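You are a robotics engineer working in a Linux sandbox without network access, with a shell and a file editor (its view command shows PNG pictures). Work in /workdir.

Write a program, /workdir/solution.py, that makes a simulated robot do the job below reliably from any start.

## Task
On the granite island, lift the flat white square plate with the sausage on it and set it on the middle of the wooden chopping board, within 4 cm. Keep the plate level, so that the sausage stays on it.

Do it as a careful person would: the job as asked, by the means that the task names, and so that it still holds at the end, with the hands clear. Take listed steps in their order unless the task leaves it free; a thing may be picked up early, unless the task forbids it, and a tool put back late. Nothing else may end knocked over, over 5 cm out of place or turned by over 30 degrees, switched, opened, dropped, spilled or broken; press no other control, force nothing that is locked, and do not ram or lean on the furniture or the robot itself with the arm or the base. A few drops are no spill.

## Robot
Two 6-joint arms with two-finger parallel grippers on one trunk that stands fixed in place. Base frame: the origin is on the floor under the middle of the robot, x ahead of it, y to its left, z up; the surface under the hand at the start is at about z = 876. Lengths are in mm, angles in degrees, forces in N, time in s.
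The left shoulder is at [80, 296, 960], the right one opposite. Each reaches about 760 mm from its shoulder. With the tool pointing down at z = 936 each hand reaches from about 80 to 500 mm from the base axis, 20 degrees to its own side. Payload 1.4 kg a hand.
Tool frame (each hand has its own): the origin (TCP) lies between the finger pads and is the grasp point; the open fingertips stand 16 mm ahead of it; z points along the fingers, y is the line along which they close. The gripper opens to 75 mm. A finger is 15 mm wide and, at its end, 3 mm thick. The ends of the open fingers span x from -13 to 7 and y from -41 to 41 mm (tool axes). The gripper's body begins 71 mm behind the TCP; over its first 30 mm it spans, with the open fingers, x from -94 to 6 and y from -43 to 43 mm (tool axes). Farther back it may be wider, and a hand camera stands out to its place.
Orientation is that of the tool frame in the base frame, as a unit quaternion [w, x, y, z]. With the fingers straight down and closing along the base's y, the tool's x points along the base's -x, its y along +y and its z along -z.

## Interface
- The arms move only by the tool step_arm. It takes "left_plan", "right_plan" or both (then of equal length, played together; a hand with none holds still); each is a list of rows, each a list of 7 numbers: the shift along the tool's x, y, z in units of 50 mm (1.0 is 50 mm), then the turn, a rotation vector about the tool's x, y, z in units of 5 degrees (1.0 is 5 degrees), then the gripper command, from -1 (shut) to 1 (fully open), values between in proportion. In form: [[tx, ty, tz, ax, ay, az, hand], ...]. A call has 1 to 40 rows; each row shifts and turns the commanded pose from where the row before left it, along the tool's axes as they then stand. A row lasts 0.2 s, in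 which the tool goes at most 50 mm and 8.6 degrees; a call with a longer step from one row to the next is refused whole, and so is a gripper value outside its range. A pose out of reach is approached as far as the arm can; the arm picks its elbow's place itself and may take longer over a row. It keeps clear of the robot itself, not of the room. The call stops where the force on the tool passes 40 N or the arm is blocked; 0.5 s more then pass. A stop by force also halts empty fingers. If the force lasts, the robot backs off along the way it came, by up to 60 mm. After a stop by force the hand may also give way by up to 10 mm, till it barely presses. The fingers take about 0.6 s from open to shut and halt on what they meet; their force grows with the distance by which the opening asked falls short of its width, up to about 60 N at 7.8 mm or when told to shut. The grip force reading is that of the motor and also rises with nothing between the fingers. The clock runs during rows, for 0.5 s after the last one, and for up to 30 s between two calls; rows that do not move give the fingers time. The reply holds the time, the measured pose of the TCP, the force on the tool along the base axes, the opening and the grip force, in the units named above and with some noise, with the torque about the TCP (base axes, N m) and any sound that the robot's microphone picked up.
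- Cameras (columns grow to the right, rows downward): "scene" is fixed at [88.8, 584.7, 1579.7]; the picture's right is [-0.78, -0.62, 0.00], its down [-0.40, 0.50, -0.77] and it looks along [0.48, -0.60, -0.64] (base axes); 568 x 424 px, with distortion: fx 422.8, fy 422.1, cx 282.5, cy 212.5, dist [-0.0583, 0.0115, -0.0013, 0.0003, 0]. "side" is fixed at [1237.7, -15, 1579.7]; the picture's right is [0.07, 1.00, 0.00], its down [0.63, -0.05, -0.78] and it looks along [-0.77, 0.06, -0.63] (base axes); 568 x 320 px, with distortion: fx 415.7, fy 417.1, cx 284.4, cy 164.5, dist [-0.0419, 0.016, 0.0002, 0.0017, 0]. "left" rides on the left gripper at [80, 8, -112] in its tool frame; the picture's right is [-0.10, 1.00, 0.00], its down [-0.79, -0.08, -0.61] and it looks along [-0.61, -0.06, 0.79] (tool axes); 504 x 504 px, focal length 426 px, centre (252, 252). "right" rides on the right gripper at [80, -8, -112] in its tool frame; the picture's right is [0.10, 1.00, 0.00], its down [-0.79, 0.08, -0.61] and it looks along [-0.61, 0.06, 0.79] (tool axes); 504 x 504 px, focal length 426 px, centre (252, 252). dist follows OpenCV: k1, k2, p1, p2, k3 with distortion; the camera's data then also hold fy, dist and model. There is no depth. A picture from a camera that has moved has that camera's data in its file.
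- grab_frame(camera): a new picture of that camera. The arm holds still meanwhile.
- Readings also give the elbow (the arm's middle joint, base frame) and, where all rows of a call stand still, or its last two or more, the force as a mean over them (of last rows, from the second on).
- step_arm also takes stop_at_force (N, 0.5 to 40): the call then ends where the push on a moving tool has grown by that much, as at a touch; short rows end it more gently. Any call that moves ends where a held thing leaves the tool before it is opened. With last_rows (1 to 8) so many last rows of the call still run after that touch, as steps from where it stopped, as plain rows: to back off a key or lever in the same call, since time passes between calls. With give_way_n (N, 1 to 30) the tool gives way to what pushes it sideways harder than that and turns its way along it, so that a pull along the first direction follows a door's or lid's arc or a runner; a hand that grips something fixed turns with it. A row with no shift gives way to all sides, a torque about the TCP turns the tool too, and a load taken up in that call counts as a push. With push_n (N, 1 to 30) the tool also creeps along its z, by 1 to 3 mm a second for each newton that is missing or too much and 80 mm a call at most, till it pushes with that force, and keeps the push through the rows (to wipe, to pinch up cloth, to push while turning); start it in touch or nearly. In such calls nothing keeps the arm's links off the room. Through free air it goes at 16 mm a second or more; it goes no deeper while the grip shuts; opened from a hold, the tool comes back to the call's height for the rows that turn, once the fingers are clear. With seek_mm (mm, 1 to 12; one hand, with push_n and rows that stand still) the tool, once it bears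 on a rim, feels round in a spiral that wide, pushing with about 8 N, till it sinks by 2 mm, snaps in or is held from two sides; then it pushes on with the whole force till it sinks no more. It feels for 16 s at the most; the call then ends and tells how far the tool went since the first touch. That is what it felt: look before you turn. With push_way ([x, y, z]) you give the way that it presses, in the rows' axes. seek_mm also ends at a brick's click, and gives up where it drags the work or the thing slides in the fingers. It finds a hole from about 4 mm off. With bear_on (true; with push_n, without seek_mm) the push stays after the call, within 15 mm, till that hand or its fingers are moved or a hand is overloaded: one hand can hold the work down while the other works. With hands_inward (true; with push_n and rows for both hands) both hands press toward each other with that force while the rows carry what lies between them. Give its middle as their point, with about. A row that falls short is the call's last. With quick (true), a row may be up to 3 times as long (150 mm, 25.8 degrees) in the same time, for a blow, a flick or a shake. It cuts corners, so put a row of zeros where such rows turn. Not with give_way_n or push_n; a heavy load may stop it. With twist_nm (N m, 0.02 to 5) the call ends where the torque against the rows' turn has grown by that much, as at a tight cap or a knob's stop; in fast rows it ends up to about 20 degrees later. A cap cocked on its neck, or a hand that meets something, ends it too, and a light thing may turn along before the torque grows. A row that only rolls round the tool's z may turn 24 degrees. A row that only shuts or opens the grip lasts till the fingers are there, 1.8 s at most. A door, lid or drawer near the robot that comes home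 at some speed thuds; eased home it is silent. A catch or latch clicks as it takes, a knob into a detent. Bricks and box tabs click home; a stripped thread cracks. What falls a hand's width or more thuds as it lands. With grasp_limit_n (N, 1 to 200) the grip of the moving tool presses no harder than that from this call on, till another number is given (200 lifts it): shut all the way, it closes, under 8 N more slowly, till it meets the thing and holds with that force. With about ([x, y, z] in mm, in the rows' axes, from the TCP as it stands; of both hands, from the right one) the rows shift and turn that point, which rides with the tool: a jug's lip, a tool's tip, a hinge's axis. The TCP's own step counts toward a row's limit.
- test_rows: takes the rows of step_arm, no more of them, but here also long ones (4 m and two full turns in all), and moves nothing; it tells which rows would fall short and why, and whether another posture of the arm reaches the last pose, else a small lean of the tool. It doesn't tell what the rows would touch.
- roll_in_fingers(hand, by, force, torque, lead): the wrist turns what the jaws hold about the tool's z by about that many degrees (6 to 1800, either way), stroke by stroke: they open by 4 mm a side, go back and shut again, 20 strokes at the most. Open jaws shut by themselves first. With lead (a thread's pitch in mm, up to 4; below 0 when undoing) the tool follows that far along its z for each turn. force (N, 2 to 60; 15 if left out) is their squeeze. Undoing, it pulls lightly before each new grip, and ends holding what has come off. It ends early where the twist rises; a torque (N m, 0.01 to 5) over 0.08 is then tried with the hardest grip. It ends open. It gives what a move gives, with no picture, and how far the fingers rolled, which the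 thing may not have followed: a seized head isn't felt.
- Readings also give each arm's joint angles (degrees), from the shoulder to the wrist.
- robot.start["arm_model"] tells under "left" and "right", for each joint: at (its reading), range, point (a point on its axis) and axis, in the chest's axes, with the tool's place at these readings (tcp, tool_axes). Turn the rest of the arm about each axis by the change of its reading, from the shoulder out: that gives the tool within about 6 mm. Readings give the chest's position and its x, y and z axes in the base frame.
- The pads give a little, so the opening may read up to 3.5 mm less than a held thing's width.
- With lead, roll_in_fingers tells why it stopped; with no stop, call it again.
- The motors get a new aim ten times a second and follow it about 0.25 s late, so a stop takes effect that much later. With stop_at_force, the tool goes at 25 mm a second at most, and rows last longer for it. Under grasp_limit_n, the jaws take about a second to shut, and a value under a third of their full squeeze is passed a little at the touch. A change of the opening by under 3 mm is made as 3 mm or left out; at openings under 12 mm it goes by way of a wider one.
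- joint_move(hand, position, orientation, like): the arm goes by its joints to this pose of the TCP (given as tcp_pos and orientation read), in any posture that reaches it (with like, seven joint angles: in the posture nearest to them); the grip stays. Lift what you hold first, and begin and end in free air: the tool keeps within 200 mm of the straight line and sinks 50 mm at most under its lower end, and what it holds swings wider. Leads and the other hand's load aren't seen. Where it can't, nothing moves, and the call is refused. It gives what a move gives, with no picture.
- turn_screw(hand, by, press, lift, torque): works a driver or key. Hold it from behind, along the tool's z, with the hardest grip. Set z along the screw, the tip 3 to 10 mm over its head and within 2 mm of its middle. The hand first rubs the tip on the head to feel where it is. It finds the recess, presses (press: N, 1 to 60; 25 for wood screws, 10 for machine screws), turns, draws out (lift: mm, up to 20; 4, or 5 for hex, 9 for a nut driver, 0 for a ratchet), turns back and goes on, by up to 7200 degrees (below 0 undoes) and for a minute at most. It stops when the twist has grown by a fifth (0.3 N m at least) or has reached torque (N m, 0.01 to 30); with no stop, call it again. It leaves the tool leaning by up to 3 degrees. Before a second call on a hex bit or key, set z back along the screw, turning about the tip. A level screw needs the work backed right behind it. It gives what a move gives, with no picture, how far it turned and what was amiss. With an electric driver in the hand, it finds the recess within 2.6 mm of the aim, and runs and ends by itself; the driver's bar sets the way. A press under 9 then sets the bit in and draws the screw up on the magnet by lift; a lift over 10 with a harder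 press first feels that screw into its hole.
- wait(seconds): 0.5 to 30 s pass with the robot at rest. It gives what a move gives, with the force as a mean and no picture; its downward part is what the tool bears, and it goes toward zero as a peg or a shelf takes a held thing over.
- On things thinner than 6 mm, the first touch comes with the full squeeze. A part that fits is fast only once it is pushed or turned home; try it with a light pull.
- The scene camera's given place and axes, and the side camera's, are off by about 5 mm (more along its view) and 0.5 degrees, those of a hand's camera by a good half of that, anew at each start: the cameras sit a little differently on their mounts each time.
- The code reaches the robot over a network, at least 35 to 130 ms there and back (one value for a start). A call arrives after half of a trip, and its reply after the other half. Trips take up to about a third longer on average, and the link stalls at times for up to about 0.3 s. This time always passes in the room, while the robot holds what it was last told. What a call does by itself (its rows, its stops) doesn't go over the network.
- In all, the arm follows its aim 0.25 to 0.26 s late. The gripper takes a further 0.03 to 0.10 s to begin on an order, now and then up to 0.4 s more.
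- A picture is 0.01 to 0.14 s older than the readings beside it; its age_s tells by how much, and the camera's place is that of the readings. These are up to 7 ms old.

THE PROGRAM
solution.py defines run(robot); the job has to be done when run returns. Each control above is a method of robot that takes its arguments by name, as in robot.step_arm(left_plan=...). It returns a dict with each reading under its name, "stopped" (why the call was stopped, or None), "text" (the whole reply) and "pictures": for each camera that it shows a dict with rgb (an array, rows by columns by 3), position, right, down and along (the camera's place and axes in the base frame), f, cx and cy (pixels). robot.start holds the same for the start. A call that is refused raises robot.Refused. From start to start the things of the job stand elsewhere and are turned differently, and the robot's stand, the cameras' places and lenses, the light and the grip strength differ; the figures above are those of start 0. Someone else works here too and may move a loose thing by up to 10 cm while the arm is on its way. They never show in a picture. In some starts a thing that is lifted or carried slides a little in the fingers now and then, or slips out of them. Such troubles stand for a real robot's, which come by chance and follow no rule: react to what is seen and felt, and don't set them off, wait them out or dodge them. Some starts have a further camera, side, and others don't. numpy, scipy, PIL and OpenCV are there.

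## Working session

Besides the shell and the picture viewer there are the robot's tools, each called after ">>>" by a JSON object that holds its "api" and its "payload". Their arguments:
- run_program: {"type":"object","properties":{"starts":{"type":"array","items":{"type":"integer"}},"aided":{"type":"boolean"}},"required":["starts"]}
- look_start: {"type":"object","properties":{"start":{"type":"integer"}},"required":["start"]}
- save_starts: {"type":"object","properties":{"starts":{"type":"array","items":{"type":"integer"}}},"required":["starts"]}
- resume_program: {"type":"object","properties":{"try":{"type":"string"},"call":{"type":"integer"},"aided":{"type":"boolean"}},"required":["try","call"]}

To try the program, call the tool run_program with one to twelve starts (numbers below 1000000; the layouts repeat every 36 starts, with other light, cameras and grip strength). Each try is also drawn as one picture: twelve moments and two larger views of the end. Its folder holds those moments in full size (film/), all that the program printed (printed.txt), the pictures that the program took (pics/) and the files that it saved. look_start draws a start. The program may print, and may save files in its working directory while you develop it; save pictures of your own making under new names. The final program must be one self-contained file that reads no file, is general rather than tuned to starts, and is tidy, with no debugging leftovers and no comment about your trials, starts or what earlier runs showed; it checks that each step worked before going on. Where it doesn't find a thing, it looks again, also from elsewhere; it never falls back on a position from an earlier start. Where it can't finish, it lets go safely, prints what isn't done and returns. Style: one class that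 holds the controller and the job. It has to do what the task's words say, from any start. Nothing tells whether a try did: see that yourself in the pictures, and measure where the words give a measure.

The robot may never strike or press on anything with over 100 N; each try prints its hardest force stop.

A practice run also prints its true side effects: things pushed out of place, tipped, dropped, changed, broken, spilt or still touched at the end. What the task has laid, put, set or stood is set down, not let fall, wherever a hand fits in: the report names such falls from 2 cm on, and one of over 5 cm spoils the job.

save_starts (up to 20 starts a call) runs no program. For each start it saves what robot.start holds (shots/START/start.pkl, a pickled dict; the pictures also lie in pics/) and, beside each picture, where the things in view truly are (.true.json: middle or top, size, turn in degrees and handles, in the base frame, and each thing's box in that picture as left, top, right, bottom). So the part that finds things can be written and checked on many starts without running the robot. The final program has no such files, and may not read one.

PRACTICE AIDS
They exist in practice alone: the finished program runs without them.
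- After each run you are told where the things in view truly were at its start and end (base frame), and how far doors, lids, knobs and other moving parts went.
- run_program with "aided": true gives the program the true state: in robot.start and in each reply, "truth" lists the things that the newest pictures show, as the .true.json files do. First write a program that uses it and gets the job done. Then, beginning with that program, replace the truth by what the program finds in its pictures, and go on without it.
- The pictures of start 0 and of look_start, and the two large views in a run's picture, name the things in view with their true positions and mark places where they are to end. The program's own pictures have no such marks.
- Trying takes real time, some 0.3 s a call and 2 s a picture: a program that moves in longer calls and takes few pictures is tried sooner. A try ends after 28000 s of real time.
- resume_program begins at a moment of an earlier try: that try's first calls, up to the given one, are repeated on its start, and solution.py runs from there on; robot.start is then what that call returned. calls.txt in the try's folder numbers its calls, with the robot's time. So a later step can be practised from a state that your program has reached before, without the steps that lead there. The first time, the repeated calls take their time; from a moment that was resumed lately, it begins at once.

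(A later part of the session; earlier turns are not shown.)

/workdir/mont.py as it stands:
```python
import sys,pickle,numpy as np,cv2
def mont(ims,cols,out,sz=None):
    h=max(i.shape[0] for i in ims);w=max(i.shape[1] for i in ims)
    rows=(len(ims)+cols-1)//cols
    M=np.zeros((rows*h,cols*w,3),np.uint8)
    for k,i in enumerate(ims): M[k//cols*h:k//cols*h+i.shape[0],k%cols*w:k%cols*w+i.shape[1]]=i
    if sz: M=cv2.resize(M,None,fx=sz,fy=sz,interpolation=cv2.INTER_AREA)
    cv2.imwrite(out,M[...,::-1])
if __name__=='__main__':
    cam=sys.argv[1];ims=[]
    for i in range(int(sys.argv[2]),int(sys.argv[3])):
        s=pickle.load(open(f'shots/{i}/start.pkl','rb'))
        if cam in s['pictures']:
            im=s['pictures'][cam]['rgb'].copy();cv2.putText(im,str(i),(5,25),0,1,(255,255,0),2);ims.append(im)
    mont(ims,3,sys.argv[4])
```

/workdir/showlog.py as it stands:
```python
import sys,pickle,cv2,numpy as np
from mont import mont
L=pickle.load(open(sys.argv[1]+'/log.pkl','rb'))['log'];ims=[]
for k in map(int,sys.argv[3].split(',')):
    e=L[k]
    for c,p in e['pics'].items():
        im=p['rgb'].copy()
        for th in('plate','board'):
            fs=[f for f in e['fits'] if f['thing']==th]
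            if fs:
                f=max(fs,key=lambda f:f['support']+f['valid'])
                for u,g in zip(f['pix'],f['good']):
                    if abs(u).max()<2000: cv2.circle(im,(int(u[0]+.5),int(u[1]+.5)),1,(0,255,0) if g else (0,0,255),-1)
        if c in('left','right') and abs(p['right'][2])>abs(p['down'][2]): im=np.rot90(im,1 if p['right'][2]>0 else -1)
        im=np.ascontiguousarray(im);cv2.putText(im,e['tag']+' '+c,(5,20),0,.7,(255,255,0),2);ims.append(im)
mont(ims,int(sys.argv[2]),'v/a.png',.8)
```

```bash
cd /workdir; sed -n 5,22p runs/008_start0/dev.txt | cut -c1-260; echo; grep -v -e board -e clear_h runs/008_start4/dev.txt | cut -c1-200 | sed -e 's/skew \[[^]]*\]//' | head -60;  python3 showlog.py runs/008_start0 4 1,2,3,4
```

```text
   #0 scene board [665.6 203.5 926.4] [ 0.3 -0.1 79.6] s0.71 a0.86  
   #1 side plate [ 629.2 -139.8  940.8] [-0.1  0.3  0.5] s1.00 a1.00   TRUE [628.0, -137.0, 925.0] yaw 90.0 tilt 0
   #1 side board [643.9 205.  942.8] [ 0.2  0.1 80.4] s1.00 a1.00  
pick l t8.2 [ 356.9  109.6 1032.1] lag [0. 0. 0.] [0. 0. 0.] Fz -1.8 gap 75.0 0.1 FAIL None ['left hand out of reach, approached as far as the arm can: row 6 (row 6: joint 4 at its end (1 is at the shoulder); short by 26.0 mm and 7.0 degrees)']
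   #2 left plate [624.2 164.5 938.8] [ 3.8 -1.3 -8.2] s0.35 a0.77  tool [-195.2  126.6  170.4] [ 37.6 -37.2 -62.7] skew [0. 0. 0.] TRUE [628.0, -137.0, 925.0] yaw 90.0 tilt 0
let_go l t10.4 [ 361.2  116.2 1032.6] lag [ 1.5  0.5 -1.6] [ 0.3  0.2 -0.3] Fz 0.8 gap 31.9 0.1  
withdraw l t11.6 [ 349.8  108.2 1030.4] lag [0. 0. 0.] [0. 0. 0.] Fz 4.3 gap 31.9 0.0 FAIL None ['left hand out of reach, approached as far as the arm can: row 3 (row 3: joint 4 at its end (1 is at the shoulder); short by 10.0 mm and 0.0 degrees)']
withdraw l t12.4 [ 347.9  107.8 1030.5] lag [0. 0. 0.] [0. 0. 0.] Fz -1.9 gap 31.9 0.0 FAIL None ['left hand out of reach, approached as far as the arm can: row 1 (row 1: joint 4 at its end (1 is at the shoulder); short by 21.0 mm and 0.0 degrees)']
   #3 scene board [665.1 203.6 927.6] [ 0.3 -0.1 79.9] s0.81 a0.81  
   #4 side plate [ 629.2 -139.8  940.8] [-0.   0.3  0.5] s1.00 a1.00   TRUE [628.0, -137.0, 925.0] yaw 90.0 tilt 0
   #4 side board [643.7 205.1 942.6] [ 0.2  0.  80.4] s1.00 a1.00  
pick l t14.6 [ 353.    94.6 1037.4] lag [0. 0. 0.] [0. 0. 0.] Fz -4.2 gap 36.9 0.0 FAIL None ['left hand out of reach, approached as far as the arm can: row 1 (row 1: joint 4 at its end (1 is at the shoulder); short by 10.0 mm and 2.0 degrees)']
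   #5 left plate [624.9 163.8 938.2] [ 3.3 -0.4 -8.3] s0.29 a0.92  tool [-175.   143.2  193.5] [ 35.9 -33.7 -58.8] skew [0. 0. 0.] TRUE [628.0, -137.0, 925.0] yaw 90.0 tilt 0
   #5 left plate [639.5 216.5 936.8] [ 3.1 -1.  -8.1] s0.23 a0.84  tool [-159.8  193.   210.5] [ 35.4 -34.3 -58.9] skew [0. 0. 0.] TRUE [628.0, -137.0, 925.0] yaw 90.0 tilt 0
   #5 left plate [ 629.2 -115.7  925.8] [-0.8  0.9  2.6] s0.23 a1.00  tool [-320.6  -91.3  147.9] [ 29.1 -33.1 -49.2] skew [0. 0. 0.] TRUE [628.0, -137.0, 925.0] yaw 90.0 tilt 0
let_go l t16.8 [ 356.8  100.7 1033.7] lag [ 0.7  0.3 -6.1] [ 0.8  0.6 -0.3] Fz 1.7 gap 32.4 0.0  
withdraw l t18.2 [ 336.3   87.2 1034.4] lag [0. 0. 0.] [0. 0. 0.] Fz 2.0 gap 32.4 0.0 FAIL None ['left hand out of reach, approached as far as the arm can: row 4 (row 4: joint 4 at its end (1 is at the shoulder); short by 9.0 mm and 0.0 degrees)']
withdraw l t19.1 [ 335.3   87.6 1034.5] lag [0. 0. 0.] [0. 0. 0.] Fz 0.6 gap 32.4 0.0 FAIL None ['left hand out of reach, approached as far as the arm can: row 1 (row 1: joint 4 at its end (1 is at the shoulder); short by 20.0 mm and 0.0 degrees)']

   #0 scene plate [ 627.9 -133.3  936.8] [-0.   0.1  0.3] s1.00 a1.00   TRUE [628.0, -137.0, 925.0] yaw 90.0 tilt 0
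pick l t8.0 [ 383.2   67.1 1038.6] lag [0. 0. 0.] [0. 0. 0.] Fz -1.4 gap 74.9 0.1 FAIL None ['left hand out of reach, approached as far as the arm can: row 8 (row 8: joint 4 at its end (1 is at the sh
   #1 left plate [ 726.4 -173.4  923.4] [-3.8 -8.8 10. ] s0.38 a0.92  tool [-381.   -58.8  200.8] [ 18.3 -37.5 -37.6]  TRUE [628.0, -137.0, 925.0] yaw 90.0 tilt 0
let_go l t10.3 [ 387.6   68.3 1041.6] lag [ 0.9 -4.1  0. ] [-0.1 -0.4 -0.4] Fz -0.9 gap 32.2 0.0  
withdraw l t11.1 [ 387.6   68.4 1041.6] lag [0. 0. 0.] [0. 0. 0.] Fz -0.1 gap 32.2 0.1 FAIL None ['left hand out of reach, approached as far as the arm can: row 1 (row 1: joint 4 at its end (1 is at t
withdraw l t11.8 [ 387.3   68.2 1041.6] lag [0. 0. 0.] [0. 0. 0.] Fz 1.9 gap 32.2 0.2 FAIL None ['left hand out of reach, approached as far as the arm can: row 1 (row 1: joint 4 at its end (1 is at th
   #2 scene plate [ 627.8 -133.3  936.8] [-0.   0.1  0.3] s1.00 a1.00   TRUE [628.0, -137.0, 925.0] yaw 90.0 tilt 0
pick l t13.2 [ 396.    48.6 1043.7] lag [0. 0. 0.] [0. 0. 0.] Fz -5.1 gap 44.8 0.0 FAIL None ['left hand out of reach, approached as far as the arm can: row 2 (row 2: joint 4 at its end (1 is at the s
   #3 left plate [ 653.  -148.   952.9] [-2.  -4.5  5.8] s0.21 a1.00  tool [-290.   -37.2  165.6] [ 19.9 -30.9 -34.2]  TRUE [628.0, -137.0, 925.0] yaw 90.0 tilt 0
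   #3 left plate [ 697.4 -165.1  931.9] [-3.5 -7.3  7.8] s0.23 a1.00  tool [-327.   -34.7  202.1] [ 17.1 -33.3 -33.2]  TRUE [628.0, -137.0, 925.0] yaw 90.0 tilt 0
let_go l t15.5 [ 399.6   52.8 1044.4] lag [-0.2 -0.6 -2.7] [ 0.5  0.  -0.3] Fz 0.0 gap 32.2 0.1  
withdraw l t17.1 [ 369.2   45.1 1041.6] lag [0. 0. 0.] [0. 0. 0.] Fz 1.3 gap 32.2 0.0 FAIL None ['left hand out of reach, approached as far as the arm can: row 5 (row 5: joint 4 at its end (1 is at th
withdraw l t17.9 [ 368.1   44.4 1041.7] lag [0. 0. 0.] [0. 0. 0.] Fz -1.4 gap 32.2 0.0 FAIL None ['left hand out of reach, approached as far as the arm can: row 1 (row 1: joint 4 at its end (1 is at t
   #4 scene plate [ 627.9 -133.3  936.9] [-0.   0.1  0.3] s1.00 a1.00   TRUE [628.0, -137.0, 925.0] yaw 90.0 tilt 0
pick l t19.2 [ 390.3   15.6 1052.5] lag [0. 0. 0.] [0. 0. 0.] Fz -2.0 gap 46.5 0.0 FAIL None ['left hand out of reach, approached as far as the arm can: row 2 (row 2: joint 4 at its end (1 is at the s
   #5 left plate [ 716.5 -275.7  955.2] [-0.2  7.9 41.5] s0.20 a0.76  tool [-392.7  -20.9  214.7] [ 11.8 -19.2  12. ]  TRUE [628.0, -137.0, 925.0] yaw 90.0 tilt 0
let_go l t21.5 [ 397.    15.3 1053.3] lag [ 2.5 -4.1 -3.3] [ 0.2 -0.2 -0.6] Fz -2.7 gap 32.5 0.0  
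withdraw l t22.5 [ 393.5   14.6 1050.4] lag [0. 0. 0.] [0. 0. 0.] Fz 1.2 gap 32.5 0.0 FAIL None ['left hand out of reach, approached as far as the arm can: row 2 (row 2: joint 4 at its end (1 is at th
withdraw l t23.3 [ 388.9   14.5 1052.4] lag [0. 0. 0.] [0. 0. 0.] Fz 4.8 gap 32.5 0.0 FAIL None ['left hand out of reach, approached as far as the arm can: row 1 (row 1: joint 4 at its end (1 is at th
   #6 scene plate [ 627.8 -133.3  936.8] [-0.   0.1  0.3] s1.00 a1.00   TRUE [628.0, -137.0, 925.0] yaw 90.0 tilt 0
pick l t24.7 [ 403.6   -4.5 1058.9] lag [0. 0. 0.] [0. 0. 0.] Fz -6.0 gap 49.3 0.1 FAIL None ['left hand out of reach, approached as far as the arm can: row 2 (row 2: joint 4 at its end (1 is at the s
   #7 left plate [ 626.  -150.8  960.4] [-7.9 -0.8  2.6] s0.50 a0.96  tool [-207.7    2.9  193.5] [  8.9 -18.4 -23.9]  TRUE [628.0, -137.0, 925.0] yaw 90.0 tilt 0
   #7 left plate [ 785.3 -247.8  935.6] [ 4.1  1.7 -0.9] s0.42 a0.74  tool [-359.3   37.6  299.3] [ 21.8 -18.3 -25.1]  TRUE [628.0, -137.0, 925.0] yaw 90.0 tilt 0
   #7 left plate [ 827.5 -297.5  910.2] [ 3.2  2.7 -4. ] s0.46 a0.75  tool [-416.3   23.3  337.5] [ 21.6 -16.6 -28.1]  TRUE [628.0, -137.0, 925.0] yaw 90.0 tilt 0
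pick l t26.9 [ 475.9 -126.1  956.7] lag [ -7.2  15.9 -10.8] [ 3.2  1.8 -0.1] Fz -1.2 gap 32.5 0.0  
   #8 left plate [ 619.8 -144.3  940.3] [-1.3  0.1  0.5] s0.49 a0.97  tool [-25.7  55.3 132.6] [-4.5 -1.5 -2.2]  TRUE [628.0, -137.0, 925.0] yaw 90.0 tilt 0
pick l t28.1 [ 484.1 -137.7  946.8] lag [-8.8 16.6 -6.9] [3.8 0.5 0.7] Fz 3.3 gap 32.2 0.0  
pick l t28.9 [ 484.7 -137.9  946.5] lag [-9.3 17.1 -5. ] [ 4.4 -0.5  1.2] Fz 2.0 gap 32.2 0.0  
pick l t29.7 [ 484.9 -138.   946.3] lag [-9.3 17.2 -4. ] [ 4.3 -0.8  1.2] Fz 0.6 gap 32.2 0.1  
   #9 left plate [ 621.7 -142.3  941.9] [-0.2  0.2  0.3] s0.47 a1.00  tool [ -5.5  57.6 124.1] [-0.2  0.4 -0.2]  TRUE [628.0, -137.0, 925.0] yaw 90.0 tilt 0
pick l t31.7 [ 515.7 -144.7  947.7] lag [-18.5   8.4  -0.7] [ 2.5  0.2 -0.7] Fz 2.5 gap 32.2 0.0  
pick l t32.5 [ 520.4 -142.8  947.7] lag [-19.1   4.9   1.2] [ 1.4  0.6 -1.6] Fz 2.6 gap 32.2 0.1  
   #10 left plate [ 622.9 -141.3  944. ] [ 0.3 -0.2  0.6] s0.43 a1.00  tool [ 2.6 44.  92.6] [ 1.4 -0.7  1.2]  TRUE [628.0, -137.0, 925.0] yaw 90.0 tilt 0
pick l t34.8 [ 525.5 -136.4  938.3] lag [-12.7  13.2   1. ] [ 2.6  0.3 -0.3] Fz 1.1 gap 2.8 53.1  
   #11 left plate [ 623.3 -142.1  944.6] [0.1 0.2 0.1] s0.29 a0.85  tool [-6.9 50.2 84.1] [ 0.3  0.  -0.6]  TRUE [629.0, -137.0, 926.0] yaw 90.0 tilt 1
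lift l t36.3 [ 526.2 -136.5  944. ] lag [-12.1  13.2 -15. ] [ 3.3  1.4 -0.5] Fz -2.8 gap 2.8 52.8  
   #12 left plate [ 624.  -142.1  947.6] [0.5 1.7 0.2] s0.30 a0.89  tool [-6.7 49.3 84.5] [ 0.1  0.6 -0.5]  TRUE [629.0, -137.0, 928.0] yaw 90.0 tilt 2
lift l t38.0 [ 524.7 -135.8  948.3] lag [-13.   13.7 -29.7] [ 4.3  3.9 -0.8] Fz -4.1 gap 2.8 52.6  
   #13 left plate [ 622.5 -141.9  950.1] [ 1.   2.6 -0. ] s0.29 a0.89  tool [-7.  48.9 84.7] [ 0.1  0.7 -0.6]  TRUE [628.0, -136.0, 929.0] yaw 90.0 tilt 3
lift l t39.4 [ 525.6 -138.2  948.3] lag [-13.   11.8 -47.2] [ 5.6  5.4 -1.4] Fz -2.0 gap 2.8 52.6  
   #14 left plate [ 623.4 -144.8  951.5] [ 1.2  1.8 -0.3] s0.29 a0.89  tool [-6.9 48.7 84.8] [ 0.1  0.8 -0.6]  TRUE [630.0, -138.0, 929.0] yaw 90.0 tilt 3
lift l t40.9 [ 524.4 -136.2  956. ] lag [-14.2  11.9 -58.4] [ 7.8  7.4 -2.2] Fz -6.7 gap 2.8 52.9  
   #15 left plate [ 622.4 -142.9  958.2] [ 2.3  2.3 -0.5] s0.29 a0.89  tool [-6.7 48.5 85.2] [ 0.2  1.1 -0.6]  TRUE [629.0, -136.0, 935.0] yaw 90.0 tilt 4
lift l t42.4 [ 525.9 -139.   962.8] lag [-13.7   9.5 -69.3] [ 9.   8.4 -3.1] Fz -8.1 gap 2.8 53.2  
   #16 left plate [ 623.8 -146.7  967.4] [ 1.3  1.1 -0.9] s0.29 a0.87  tool [-7.5 48.7 85.1] [ 0.3  1.  -0.8]  TRUE [631.0, -140.0, 943.0] yaw 90.0 tilt 2
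lift l t43.9 [ 526.8 -140.2  984.8] lag [-12.2   5.6 -60.6] [ 8.1  7.9 -3.7] Fz -2.8 gap 2.8 52.8  
   #17 left plate [ 624.2 -147.5  991.9] [-0.9 -0.5 -0.8] s0.28 a0.83  tool [-8.  48.2 84.8] [ 0.3  1.  -1.2]  TRUE [631.0, -140.0, 967.0] yaw 90.0 tilt 1
lift l t45.1 [ 523.6 -135.5  960.4] lag [-14.4   6.4 -76.7] [ 9.3  8.9 -4.1] Fz -4.3 gap 2.8 53.0  
   #18 left plate [ 621.1 -141.2  964.7] [1.4 1.  0.2] s0.29 a0.85  tool [-7.2 48.  84.9] [ 0.4  1.1 -0.7]  TRUE [628.0, -135.0, 939.0] yaw 91.0 tilt 2
lift l t46.4 [ 525.7 -137.9  994. ] lag [-14.5   4.8 -59.1] [ 7.9  7.8 -4. ] Fz -6.4 gap 2.8 53.4  
   #19 left plate [ 623.4 -143.5 1002.2] [-1.5 -0.9  0. ] s0.29 a0.85  tool [-7.2 48.5 85.1] [ 0.3  1.1 -0.8]  TRUE [630.0, -137.0, 978.0] yaw 91.0 tilt 2
lift l t47.8 [ 526.2 -135.5  973.5] lag [-13.8   5.8 -61.8] [ 7.9  8.1 -3.7] Fz -2.6 gap 2.8 52.8  
   #20 left plate [ 624.8 -139.9  979.2] [0.1 0.5 0.9] s0.29 a0.87  tool [-6.5 48.3 86. ] [ 0.4  1.5 -0.3]  TRUE [633.0, -136.0, 953.0] yaw 91.0 tilt 1
   #21 scene plate [ 633.4 -132.9  966. ] [-0.2  1.3  0.6] s0.93 a1.00   TRUE [633.0, -136.0, 953.0] yaw 91.0 tilt 1
carry l t50.1 [560.1 -64.7 963.5] lag [-16.9   6.4 -74.3] [ 9.2  9.4 -3. ] Fz -4.4 gap 2.8 52.9  
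   #22 left plate [658.9 -66.7 968.3] [1.6 1.  2.3] s0.29 a0.87  tool [-6.  48.5 86.1] [ 0.5  1.4 -0.1]  TRUE [667.0, -66.0, 940.0] yaw 92.0 tilt 3
   #23 scene plate [667.7 -63.1 953.9] [0.7 2.4 1.8] s0.92 a1.00   TRUE [667.0, -66.0, 940.0] yaw 92.0 tilt 3
carry l t52.4 [598.9   5.3 978.8] lag [-15.5   6.2 -71.5] [ 8.9 10.8 -2.7] Fz -4.9 gap 2.8 52.5  
   #24 left plate [697.3   4.6 983.3] [-0.3  1.2  3. ] s0.26 a0.79  tool [-6.6 48.1 85.7] [ 0.4  1.5 -0.4]  TRUE [705.0, 4.0, 953.0] yaw 93.0 tilt 4
   #25 scene plate [705.    7.  964.8] [-1.5  3.8  3. ] s0.91 a1.00   TRUE [705.0, 4.0, 953.0] yaw 93.0 tilt 4
```

View /workdir/v/a.png

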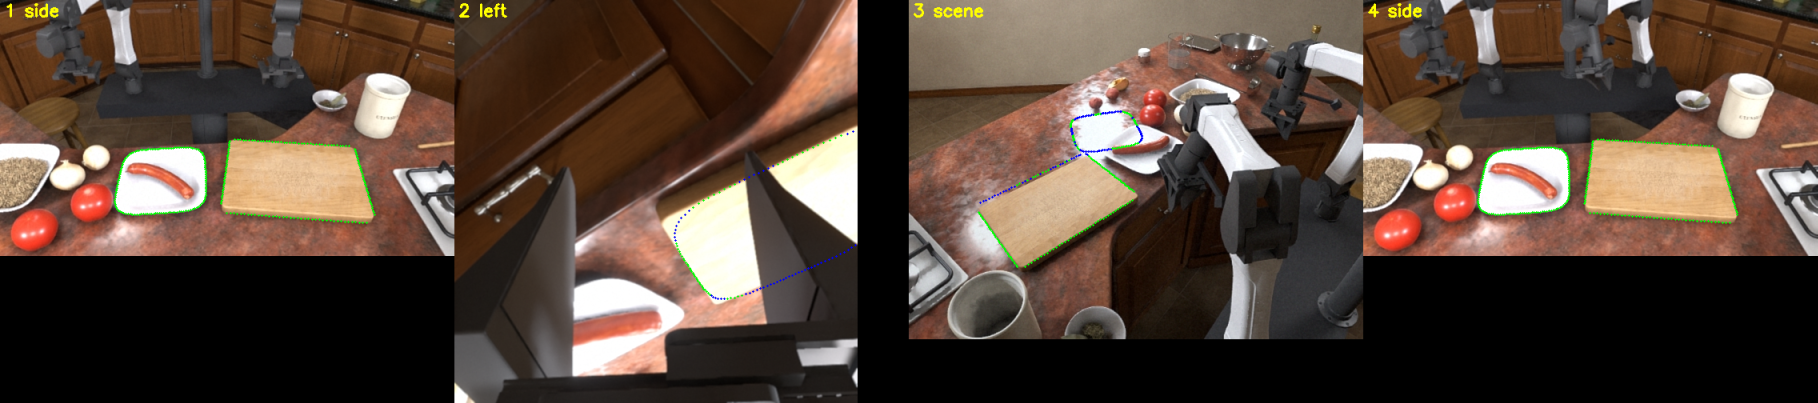

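```bash
cd /workdir && cat main.py
```

```text
"""Carry the square plate with the sausage to the middle of the chopping board.

The left hand pinches the plate's rim from the side, one finger above and one below.
Poses are pairs (position in mm, 3 x 3 axes as columns) in the base frame. The plate's
frame lies in the middle of its rim plane, the board's in the middle of its top.
"""
import cv2
import numpy as np
from scipy.ndimage import map_coordinates
from scipy.spatial.transform import Rotation

UP = np.array([0.0, 0.0, 1.0])

COUNTER_Z = 914.0
PLATE_HALF = 113.5
PLATE_POWER = 4.6           # the rim is a superellipse
PLATE_HEIGHT = 22.0
BOARD_HALF = np.array([180.0, 125.0])
BOARD_HEIGHT = 22.0
BOARD_Z = COUNTER_Z + BOARD_HEIGHT

FULL_GAP = 75.0
ENTRY_GAP = 32.0
GRIP_PITCH = 27.0           # the fingers point down along the slope of the rim
GRIP_DEPTH = 26.0           # how far the lower fingertip goes in under the rim
CLEARANCE = 17.0            # of the carried plate over the board
SAFE_Z = 1020.0

RESTING = (50, 50, 6, 0.5, 0.5, 15)     # doubt about a pose: x, y, z in mm, turns in degrees
LOOSE = (30, 30, 20, 5, 5, 10)
NEAR = (8, 8, 6, 1.5, 1.5, 3)
PINCHED = (4, 3, 3, 4, 4, 4)


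class PlateJob:
    def __init__(self, robot):
        self.robot = robot
        self.state = robot.start
        self.arm_model = robot.start["arm_model"]
        self.fixed_cameras = [name for name in ("scene", "side") if name in robot.start["pictures"]]
        self.command = {hand: self.pose(hand) for hand in ("left", "right")}
        self.opening = {hand: FULL_GAP for hand in ("left", "right")}
        self.skew = np.eye(3)       # turns the left hand's read axes into its true ones
        self.held = None            # the plate's pose in the left hand's frame
        self.board = None

    # Geometry

    @staticmethod
    def turn(degrees):
        return Rotation.from_rotvec(np.radians(degrees)).as_matrix()

    @staticmethod
    def turn_of(matrix):
        return np.degrees(Rotation.from_matrix(matrix).as_rotvec())

    @staticmethod
    def yaw_of(direction):
        return np.degrees(np.arctan2(direction[1], direction[0]))

    @staticmethod
    def limited(vector, length):
        return vector * min(1.0, length / max(np.linalg.norm(vector), 1e-9))

    @staticmethod
    def ramp(values, low, high):
        return np.clip((values - low) / (high - low), 0.0, 1.0)

    def sideways(self, yaw, pitch):
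        """Tool axes with one finger above the other and the camera on the left."""
        return self.turn(yaw * UP) @ self.turn([0, pitch, 0]) @ np.array([[0.0, 0, 1], [1, 0, 0], [0, 1, 0]])

    def levelling(self, axes):
        """The smallest turn that makes a thing with these axes level."""
        return self.turn(np.degrees(np.cross(axes[:, 2], UP)))

    @staticmethod
    def outline(thing, count=160):
        """Points round the top edge of the plate or the board, in its own frame, and their outward normals."""
        if thing == "plate":
            angle = np.linspace(0, 2 * np.pi, count, endpoint=False)
            ray = np.c_[np.cos(angle), np.sin(angle)]
            points = PLATE_HALF * ray / np.linalg.norm(ray, PLATE_POWER, axis=1, keepdims=True)
            normals = np.sign(ray) * abs(ray) ** (PLATE_POWER - 1)
            normals /= np.linalg.norm(normals, axis=1, keepdims=True)
        else:
            normals = np.repeat([[1.0, 0], [0, 1], [-1, 0], [0, -1]], count // 4, axis=0)
            along = np.tile(np.linspace(-0.92, 0.92, count // 4), 4)[:, None]
            points = (normals + along * normals[:, ::-1] * [-1, 1]) * BOARD_HALF
        return np.c_[points, np.zeros(count)], np.c_[normals, np.zeros(count)]

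    # Arms

    def pose(self, hand):
        w, x, y, z = self.state[hand + "_orientation"]
        return np.array(self.state[hand + "_tcp_pos"], float), Rotation.from_quat([x, y, z, w]).as_matrix()

    def hand_pose(self):
        position, axes = self.pose("left")
        return position, self.skew @ axes

    def joint_points(self, hand):
        model = self.arm_model[hand]
        axes, shift, points = np.eye(3), np.zeros(3), []
        for angle, at, point, axis in zip(self.state[hand + "_joint angles"], model["at"], model["point"], model["axis"]):
            points.append(axes @ point + shift)
            step = self.turn(np.array(axis) * (angle - at))
            shift = shift + axes @ (point - step @ point)
            axes = axes @ step
        return np.array(points) + self.state["chest position"]

    def rows(self, start, end, gaps, step_mm, step_deg, at_least=1):
        """Rows for a straight move between two poses, the opening going from gaps[0] to gaps[1]."""
        shift, spin = end[0] - start[0], self.turn_of(start[1].T @ end[1])
        count = int(np.ceil(max(at_least, np.linalg.norm(shift) / step_mm, np.linalg.norm(spin) / step_deg)))
        rows = []
        for k in range(count):
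            axes = start[1] @ self.turn(spin * k / count)
            gap = gaps[0] + (gaps[1] - gaps[0]) * (k + 1) / count
            rows.append([*(shift @ axes / count / 50), *(spin / count / 5), np.clip(2 * gap / FULL_GAP - 1, -1, 1)])
        return np.array(rows).tolist()

    def move(self, hand, position, axes, gap=None, step_mm=35.0, step_deg=7.0, at_least=1, rest=0):
        """Send the commanded pose straight to the given one. Tells whether it got there."""
        gap = self.opening[hand] if gap is None else gap
        before, start, end = self.pose(hand), self.command[hand], (np.array(position, float), axes)
        rows = self.rows(start, end, (self.opening[hand], gap), step_mm, step_deg, at_least)
        rows += [[0.0] * 6 + rows[-1][6:]] * rest
        self.command[hand], self.opening[hand] = end, gap
        for first in range(0, len(rows), 40):
            self.state = self.robot.step_arm(**{hand + "_plan": rows[first:first + 40]})
            if self.state["stopped"] or "out of reach" in self.state["text"]:
                now = self.pose(hand)
                loaded = hand == "left" and self.held is not None and self.pinching()
                self.command[hand] = (now[0] + start[0] - before[0], start[1] @ before[1].T @ now[1]) if loaded else now
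                return False
        return True

    def steer(self, position, axes, gap=None, step_mm=35.0, step_deg=7.0, tries=1, within=2.0):
        """Move the left hand by what it lacks to the given true pose, which makes up for sag and friction."""
        for attempt in range(tries):
            now, now_axes = self.hand_pose()
            turn = self.skew.T @ axes @ now_axes.T @ self.skew
            if attempt and np.linalg.norm(position - now) < within and np.linalg.norm(self.turn_of(turn)) < 1.0:
                break
            aim, aim_axes = self.command["left"]
            lead = self.limited(aim - now, 12.0 if self.held is None else 90.0)
            if not self.move("left", position + lead, turn @ aim_axes, gap, step_mm, step_deg):
                return False
        return True

    def pinching(self):
        return 0.8 < self.state["left_finger_gap"] < 10.0

    # Pictures

    @staticmethod
    def project(view, points):
        local = (points - view["position"]) @ view["axes"]
        depth = np.maximum(local[:, 2], 1.0)
        x, y = local[:, 0] / depth, local[:, 1] / depth
        k1, k2, p1, p2, k3 = view["dist"]
        r2 = np.minimum(x * x + y * y, 1.5)
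        scale = 1 + r2 * (k1 + r2 * (k2 + r2 * k3))
        u = x * scale + 2 * p1 * x * y + p2 * (r2 + 2 * x * x)
        v = y * scale + 2 * p2 * x * y + p1 * (r2 + 2 * y * y)
        return np.c_[u, v] * view["focal"] + view["centre"]

    @staticmethod
    def sample(image, pixels):
        return map_coordinates(image, [pixels[..., 1], pixels[..., 0]], order=1, mode="constant")

    def look(self, camera):
        return self.make_view(camera, self.robot.grab_frame(camera=camera)["pictures"][camera])

    def make_view(self, camera, picture):
        """A picture's camera data, its maps of china, wood and sausage colour, and where the robot hides nothing."""
        rgb = cv2.GaussianBlur(picture["rgb"].astype(np.float32), (0, 0), 0.8) + 4
        red, green, blue = np.log(rgb).transpose(2, 0, 1)
        level = rgb / np.percentile(rgb[..., 1], 98.5)
        white = self.ramp(abs(red - blue), 0.32, 0.2) * self.ramp(level.min(2), 0.45, 0.65)
        wood = (self.ramp(red - blue, 0.15, 0.3) * self.ramp(2 * green - red - blue, -0.14, -0.03)
                * self.ramp(level[..., 1], 0.3, 0.45))
        view = {"camera": camera,
                "position": np.array(picture["position"], float),
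                "axes": np.c_[picture["right"], picture["down"], picture["along"]],
                "focal": np.array([picture["f"], picture.get("fy", picture["f"])]),
                "centre": np.array([picture["cx"], picture["cy"]]) - 0.5,
                "dist": picture.get("dist", np.zeros(5)),
                "colour": {"plate": white, "board": wood},
                "contrast": {"plate": level[..., 2], "board": 0.5 * wood},
                "meat": self.ramp(red - green, 0.3, 0.5) * self.ramp(level[..., 0], 0.3, 0.45),
                "clear": np.ones(red.shape, np.float32)}
        for hand in ("left", "right"):
            self.hide_arm(view, hand)
        if camera == "left":
            tcp = self.pose("left")[0]
            view["position"], view["axes"] = tcp + self.skew @ (view["position"] - tcp), self.skew @ view["axes"]
        return view

    def hide(self, view, points, margin):
        """Mark the hull of these points as hidden."""
        if ((points - view["position"]) @ view["axes"][:, 2]).min() > 5:
            hull = cv2.convexHull(self.project(view, points).clip(-5000, 5000).astype(np.int32))
            cv2.fillConvexPoly(view["clear"], hull, 0)
            cv2.polylines(view["clear"], [hull], True, 0, 2 * margin)

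    def hide_arm(self, view, hand):
        tcp, axes = self.pose(hand)
        own = view["camera"] == hand
        finger = np.array([(-4, 0, 16), (4, 0, 16), (-4, 3, 16), (4, 3, 16), (-22, 0, 0), (5, 0, -5),
                           (-75, 0, -50), (-8, 0, -60), (-70, 33, -48), (-8, 33, -48), (-8, 33, -60)], float)
        finger[:, 1] += self.state[hand + "_finger_gap"] / 2
        body = np.array([(x, y, z) for x in (-94, 6) for y in (-55, 55) for z in (-62, -90)], float)
        for part in (finger, finger * [1, -1, 1], body):
            self.hide(view, tcp + part @ axes.T, 10 if own else 4)
        if own:
            return
        joints = self.joint_points(hand)
        motor, lens = tcp + axes @ [-44, 0, -100], tcp + axes @ [90, 0, -120]
        for start, end, radius in ((joints[0], joints[3], 45), (joints[3], joints[4], 45), (joints[4], joints[5], 45),
                                   (joints[6], motor, 42), (motor, lens, 22)):
            points = np.linspace(start, end, 12)
            for pixel, depth in zip(self.project(view, points), (points - view["position"]) @ view["axes"][:, 2]):
                if depth > 60 and abs(pixel).max() < 5000:
                    cv2.circle(view["clear"], (int(pixel[0]), int(pixel[1])), int(radius * view["focal"][0] / depth), 0, -1)

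    def candidates(self, view, thing, height):
        """Likely level poses of the thing, from sliding its shape over the picture as seen from above."""
        cell = 6.0
        xs, ys = np.arange(150, 1200, cell), np.arange(-600, 850, cell)
        grid = np.stack([*np.meshgrid(xs, ys), np.full((len(ys), len(xs)), height)], -1)
        pixels = self.project(view, grid.reshape(-1, 3)).reshape(len(ys), len(xs), 2)
        seen = self.sample(view["clear"], pixels) * ((grid - view["position"]) @ view["axes"][:, 2] > 30)
        match = (2 * self.sample(view["colour"][thing], pixels) - 1) * seen
        edge = self.outline(thing)[0]
        size = int(np.linalg.norm(edge, axis=1).max() / cell) + 9
        yaws = np.arange(-40, 50, 10) if thing == "plate" else np.arange(-90, 90, 6)
        scores = []
        for yaw in yaws:
            inside = np.zeros((2 * size + 1, 2 * size + 1), np.float32)
            cv2.fillConvexPoly(inside, np.rint((edge @ self.turn(yaw * UP).T)[:, :2] / cell + size).astype(np.int32), 1)
            ring = cv2.dilate(inside, np.ones((9, 9))) - inside
            kernel = inside / inside.sum() - 0.5 * ring / ring.sum()
            scores.append(cv2.filter2D(match, -1, kernel, borderType=cv2.BORDER_CONSTANT))
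        score, best_yaw = np.max(scores, 0), yaws[np.argmax(scores, 0)]
        if thing == "plate":
            score += 2 * np.minimum(cv2.blur(self.sample(view["meat"], pixels) * seen, (17, 17)), 0.25) - 0.3
        found = []
        while len(found) < 4 and score.max() > 0.1:
            best = np.unravel_index(score.argmax(), score.shape)
            found.append((grid[best], self.turn(best_yaw[best] * UP)))
            score[np.linalg.norm(grid - grid[best], axis=2) < 90] = -1
        return found

    def find_edges(self, view, thing, pixels, outward, radius):
        """Along each outward line, the step to the thing's clearest edge and how far it can be trusted."""
        steps = np.arange(-radius, radius + 0.1, 0.5)
        out = outward[:, None]
        line = pixels[:, None] + steps[:, None] * out
        contrast, colour = view["contrast"][thing], view["colour"][thing]
        drop = self.sample(contrast, line - 1.5 * out) - self.sample(contrast, line + 1.5 * out)
        drop *= self.sample(colour, line - 3 * out) * (self.sample(view["clear"], line + 2 * out) > 0.99)
        drop *= 1 - 0.7 * self.sample(colour, line + 4 * out)
        pick = (drop * (1 - 0.5 * (steps / radius) ** 2)).argmax(1)
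        return steps[pick], self.ramp(drop[np.arange(len(pick)), pick], 0.04, 0.15)

    def fit(self, view, thing, guess, doubt, reach, pivot=None):
        """Pull the thing's outline onto the picture's edges, searching up to reach pixels from the guess."""
        centre, axes = guess
        pivot = centre if pivot is None else pivot
        points, normals = self.outline(thing)
        inner = np.concatenate([points * scale for scale in np.linspace(0.1, 0.9, 9)])
        if thing == "board":
            facing = (((view["position"] - centre) @ axes - points) * normals).sum(1) > 0
            points = points - np.outer(facing, UP) * (BOARD_HEIGHT - 2)
        prior = np.array(doubt, float) ** -2

        def posed(change):
            turn = axes @ self.turn(change[3:]) @ axes.T
            return pivot + turn @ (centre - pivot) + axes @ change[:3], turn @ axes

        def drawn(change, local):
            position, turned = posed(change)
            return self.project(view, position + local @ turned.T)

        change = np.zeros(6)
        for radius in np.maximum(reach * 0.7 ** np.arange(12), 4.0):
            pixels = drawn(change, points)
            outward = (drawn(change, points + np.cross(UP, normals)) - pixels)[:, ::-1] * [-1, 1]
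            outward *= np.sign(((drawn(change, points + normals) - pixels) * outward).sum(1, keepdims=True))
            outward /= np.maximum(np.linalg.norm(outward, axis=1, keepdims=True), 1e-9)
            steps, trust = self.find_edges(view, thing, pixels, outward, radius)
            edges = pixels + steps[:, None] * outward
            for _ in range(3):
                pixels = drawn(change, points)
                miss = ((edges - pixels) * outward).sum(1)
                slope = np.stack([((drawn(change + 0.05 * d, points) - pixels) * outward).sum(1) / 0.05 for d in np.eye(6)], 1)
                weight = trust / (1 + (4 * miss / radius) ** 2) ** 2 / max(radius / 4, 2.0) ** 2
                change += np.linalg.solve(slope.T @ (slope * weight[:, None]) + np.diag(prior),
                                          slope.T @ (weight * miss) - prior * change)
        visible = self.sample(view["clear"], pixels) > 0.99
        good = visible & (trust > 0.3) & (abs(miss) < 2.5)
        face = drawn(change, inner)
        shown = self.sample(view["clear"], face)
        fill, meat = ((self.sample(image, face) * shown).sum() / max(shown.sum(), 1.0)
                      for image in (view["colour"][thing], view["meat"]))
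        agree = good.sum() / max(visible.sum(), 1)
        return {"pose": posed(change), "support": good.mean(), "agree": agree, "fill": fill, "meat": meat, "pix": pixels, "good": good,
                "valid": agree > 0.55 and good.mean() > 0.15}

    def find(self, view, thing, height):
        """Search a whole picture for the thing. Gives its pose or None."""
        fixed = view["camera"] in self.fixed_cameras
        doubt, reach = (RESTING, 12) if fixed and self.held is None or fixed and thing == "board" else (LOOSE, 12 if fixed else 30)
        fits = [self.fit(view, thing, guess, doubt, reach) for guess in self.candidates(view, thing, height)]
        fits = [fit for fit in fits if fit["valid"] and fit["support"] > 0.4
                and (fit["fill"] > 0.35 and fit["meat"] > 0.1 if thing == "plate" else fit["fill"] > 0.8)]
        if not fits:
            return None
        centre, axes = max(fits, key=lambda fit: fit["support"])["pose"]
        if fixed:
            ray = centre - view["position"]
            centre = centre + ray * (height - centre[2]) / ray[2]
        return centre, axes

    def find_both(self, camera, height):
        view = self.look(camera)
        plate = self.find(view, "plate", height)
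        if plate is not None:
            rim = self.outline("plate")[0]
            self.hide(view, plate[0] + np.r_[rim, 0.75 * rim - PLATE_HEIGHT * UP] @ plate[1].T, 4)
        return plate, self.find(view, "board", BOARD_Z)

    def survey(self, height):
        for camera in self.fixed_cameras:
            plate, board = self.find_both(camera, height)
            if plate is not None and board is not None:
                return plate, board
        return None

    # The job

    def clear_hands(self):
        for hand, spot in (("right", [250, -400, SAFE_Z]), ("left", [300, 220, SAFE_Z])):
            position, axes = self.command[hand]
            self.move(hand, [*position[:2], max(position[2], SAFE_Z)], axes)
            self.move(hand, spot, axes)

    def entry_pose(self, plate, depth, height):
        """The hand's pose with the lower fingertip depth inside the rim and height over the plate's foot."""
        centre, axes = plate
        tool = axes @ self.sideways(0, GRIP_PITCH)
        return centre + axes @ [depth - PLATE_HALF, 0, height - PLATE_HEIGHT] - tool @ [0, -ENTRY_GAP / 2 - 3, 16], tool

    def facing(self, plate, yaw):
        """The same plate, with its x axis the one of the four that is nearest to the yaw."""
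        quarters = np.round((yaw - self.yaw_of(plate[1][:, 0])) / 90)
        return plate[0], plate[1] @ self.turn(90 * quarters * UP)

    def relevel(self, plate):
        """The resting plate is level, so its seeming tilt is the error in the hand's read axes."""
        tcp, turn = self.pose("left")[0], self.levelling(plate[1])
        self.skew = turn @ self.skew
        return tcp + turn @ (plate[0] - tcp), turn @ plate[1]

    def pick(self, plate):
        plate = self.facing(plate, -15)
        yaw = self.yaw_of(plate[1][:, 0])
        self.move("left", plate[0] + self.turn(yaw * UP) @ [-165, 55, 125], self.skew.T @ self.sideways(yaw + 10, 38), FULL_GAP)
        plate = self.find(self.look("left"), "plate", plate[0][2])
        if plate is None:
            return False
        plate = self.relevel(self.facing(plate, yaw))
        for depth, height, step_mm, tries in ((-22, 28, 30, 1), (-12, 5, 12, 3), (GRIP_DEPTH, 1.5, 8, 2)):
            self.steer(*self.entry_pose(plate, depth, height), ENTRY_GAP, step_mm, tries=tries)
            fit = self.fit(self.look("left"), "plate", plate, NEAR, 25)
            if not fit["valid"]:
                return False
            plate = self.relevel(fit["pose"])
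        self.rest_z = plate[0][2]
        aim, axes = self.command["left"]
        self.move("left", aim - 9 * axes[:, 1] + 3 * axes[:, 2], axes, 0.0, at_least=5, rest=3)
        if not self.pinching():
            return False
        tcp, axes = self.hand_pose()
        self.held = self.first_hold = (plate[0] - tcp) @ axes, axes.T @ plate[1]
        return self.check_hold()

    def held_plate(self, held=None):
        tcp, axes = self.hand_pose()
        centre, turned = held or self.held
        return tcp + axes @ centre, axes @ turned

    def check_hold(self):
        tcp, axes = self.hand_pose()
        fit = self.fit(self.look("left"), "plate", self.held_plate(self.first_hold), PINCHED, 40, tcp)
        if fit["valid"]:
            self.held = (fit["pose"][0] - tcp) @ axes, axes.T @ fit["pose"][1]
        return fit["valid"] and self.pinching()

    def hand_for(self, centre, yaw):
        """The hand's pose that holds the plate level there."""
        axes = self.turn(yaw * UP) @ self.held[1].T
        return centre - axes @ self.held[0], axes

    def lift(self, height):
        centre, axes = self.held_plate()
        goal, yaw = np.array([*centre[:2], height]), self.yaw_of(axes[:, 0])
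        for _ in range(10):
            centre, axes = self.held_plate()
            if abs(centre[2] - height) < 4 and axes[2, 2] > np.cos(np.radians(2)):
                return True
            self.steer(*self.hand_for(np.array([*goal[:2], min(height, centre[2] + 22)]), yaw), step_mm=6, step_deg=1)
            if not self.check_hold():
                return False
        return False

    def carry(self, height, floor):
        goal = None
        for _ in range(20):
            centre, axes = self.held_plate()
            seen = self.survey(floor + PLATE_HEIGHT + centre[2] - self.rest_z)
            if seen:
                goal = centre + (seen[1][0] - seen[0][0]) * [1, 1, 0]
            if goal is None:
                return False
            way = (goal - centre) * [1, 1, 0]
            if np.linalg.norm(way) < 6:
                return True
            step = self.limited(way, 80)
            yaw = self.yaw_of(axes[:, 0])
            yaw += (np.clip(self.yaw_of(goal - [0, 200, 0]), -20, 20) - yaw) * np.linalg.norm(step) / np.linalg.norm(way)
            self.steer(*self.hand_for(np.array([*(centre + step)[:2], height]), yaw), step_mm=14, step_deg=2)
            if not self.check_hold():
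                return False
        return False

    def set_down(self, height):
        centre, axes = self.held_plate()
        position, axes = self.hand_for(np.array([*centre[:2], height]), self.yaw_of(axes[:, 0]))
        self.move("left", position - 3 * UP, self.skew.T @ axes, step_mm=5, step_deg=1)
        for _ in range(5):
            aim, aim_axes = self.command["left"]
            press = self.pose("left")[0][2] - aim[2]
            if press > 3:
                break
            self.move("left", aim - (7 - press) * UP, aim_axes, step_mm=4)

    def let_go(self):
        self.held = None
        position, axes = self.pose("left")
        self.move("left", position + 7 * axes[:, 1], self.command["left"][1], ENTRY_GAP, at_least=5, rest=2)

    def withdraw(self):
        aim, axes = self.command["left"]
        back = -axes[:, 2] * [1, 1, 0]
        back /= np.linalg.norm(back)
        self.move("left", aim + 50 * back + 4 * UP, axes, step_mm=10)
        self.move("left", aim + 70 * back + 90 * UP, axes, step_mm=25)

    def work(self):
        self.clear_hands()
        for _ in range(4):
            seen = self.survey(COUNTER_Z + PLATE_HEIGHT)
            if seen is None:
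                return
            plate, self.board = seen
            if self.pick(plate):
                height = self.rest_z + BOARD_HEIGHT + CLEARANCE
                if self.lift(height) and self.carry(height, COUNTER_Z):
                    self.set_down(height - CLEARANCE)
                    self.let_go()
                    self.withdraw()
                    seen = self.survey(BOARD_Z + PLATE_HEIGHT)
                    print("off by", seen and seen[0][0] - seen[1][0])
                return
            self.let_go()
            self.withdraw()


def run(robot):
    PlateJob(robot).work()
```

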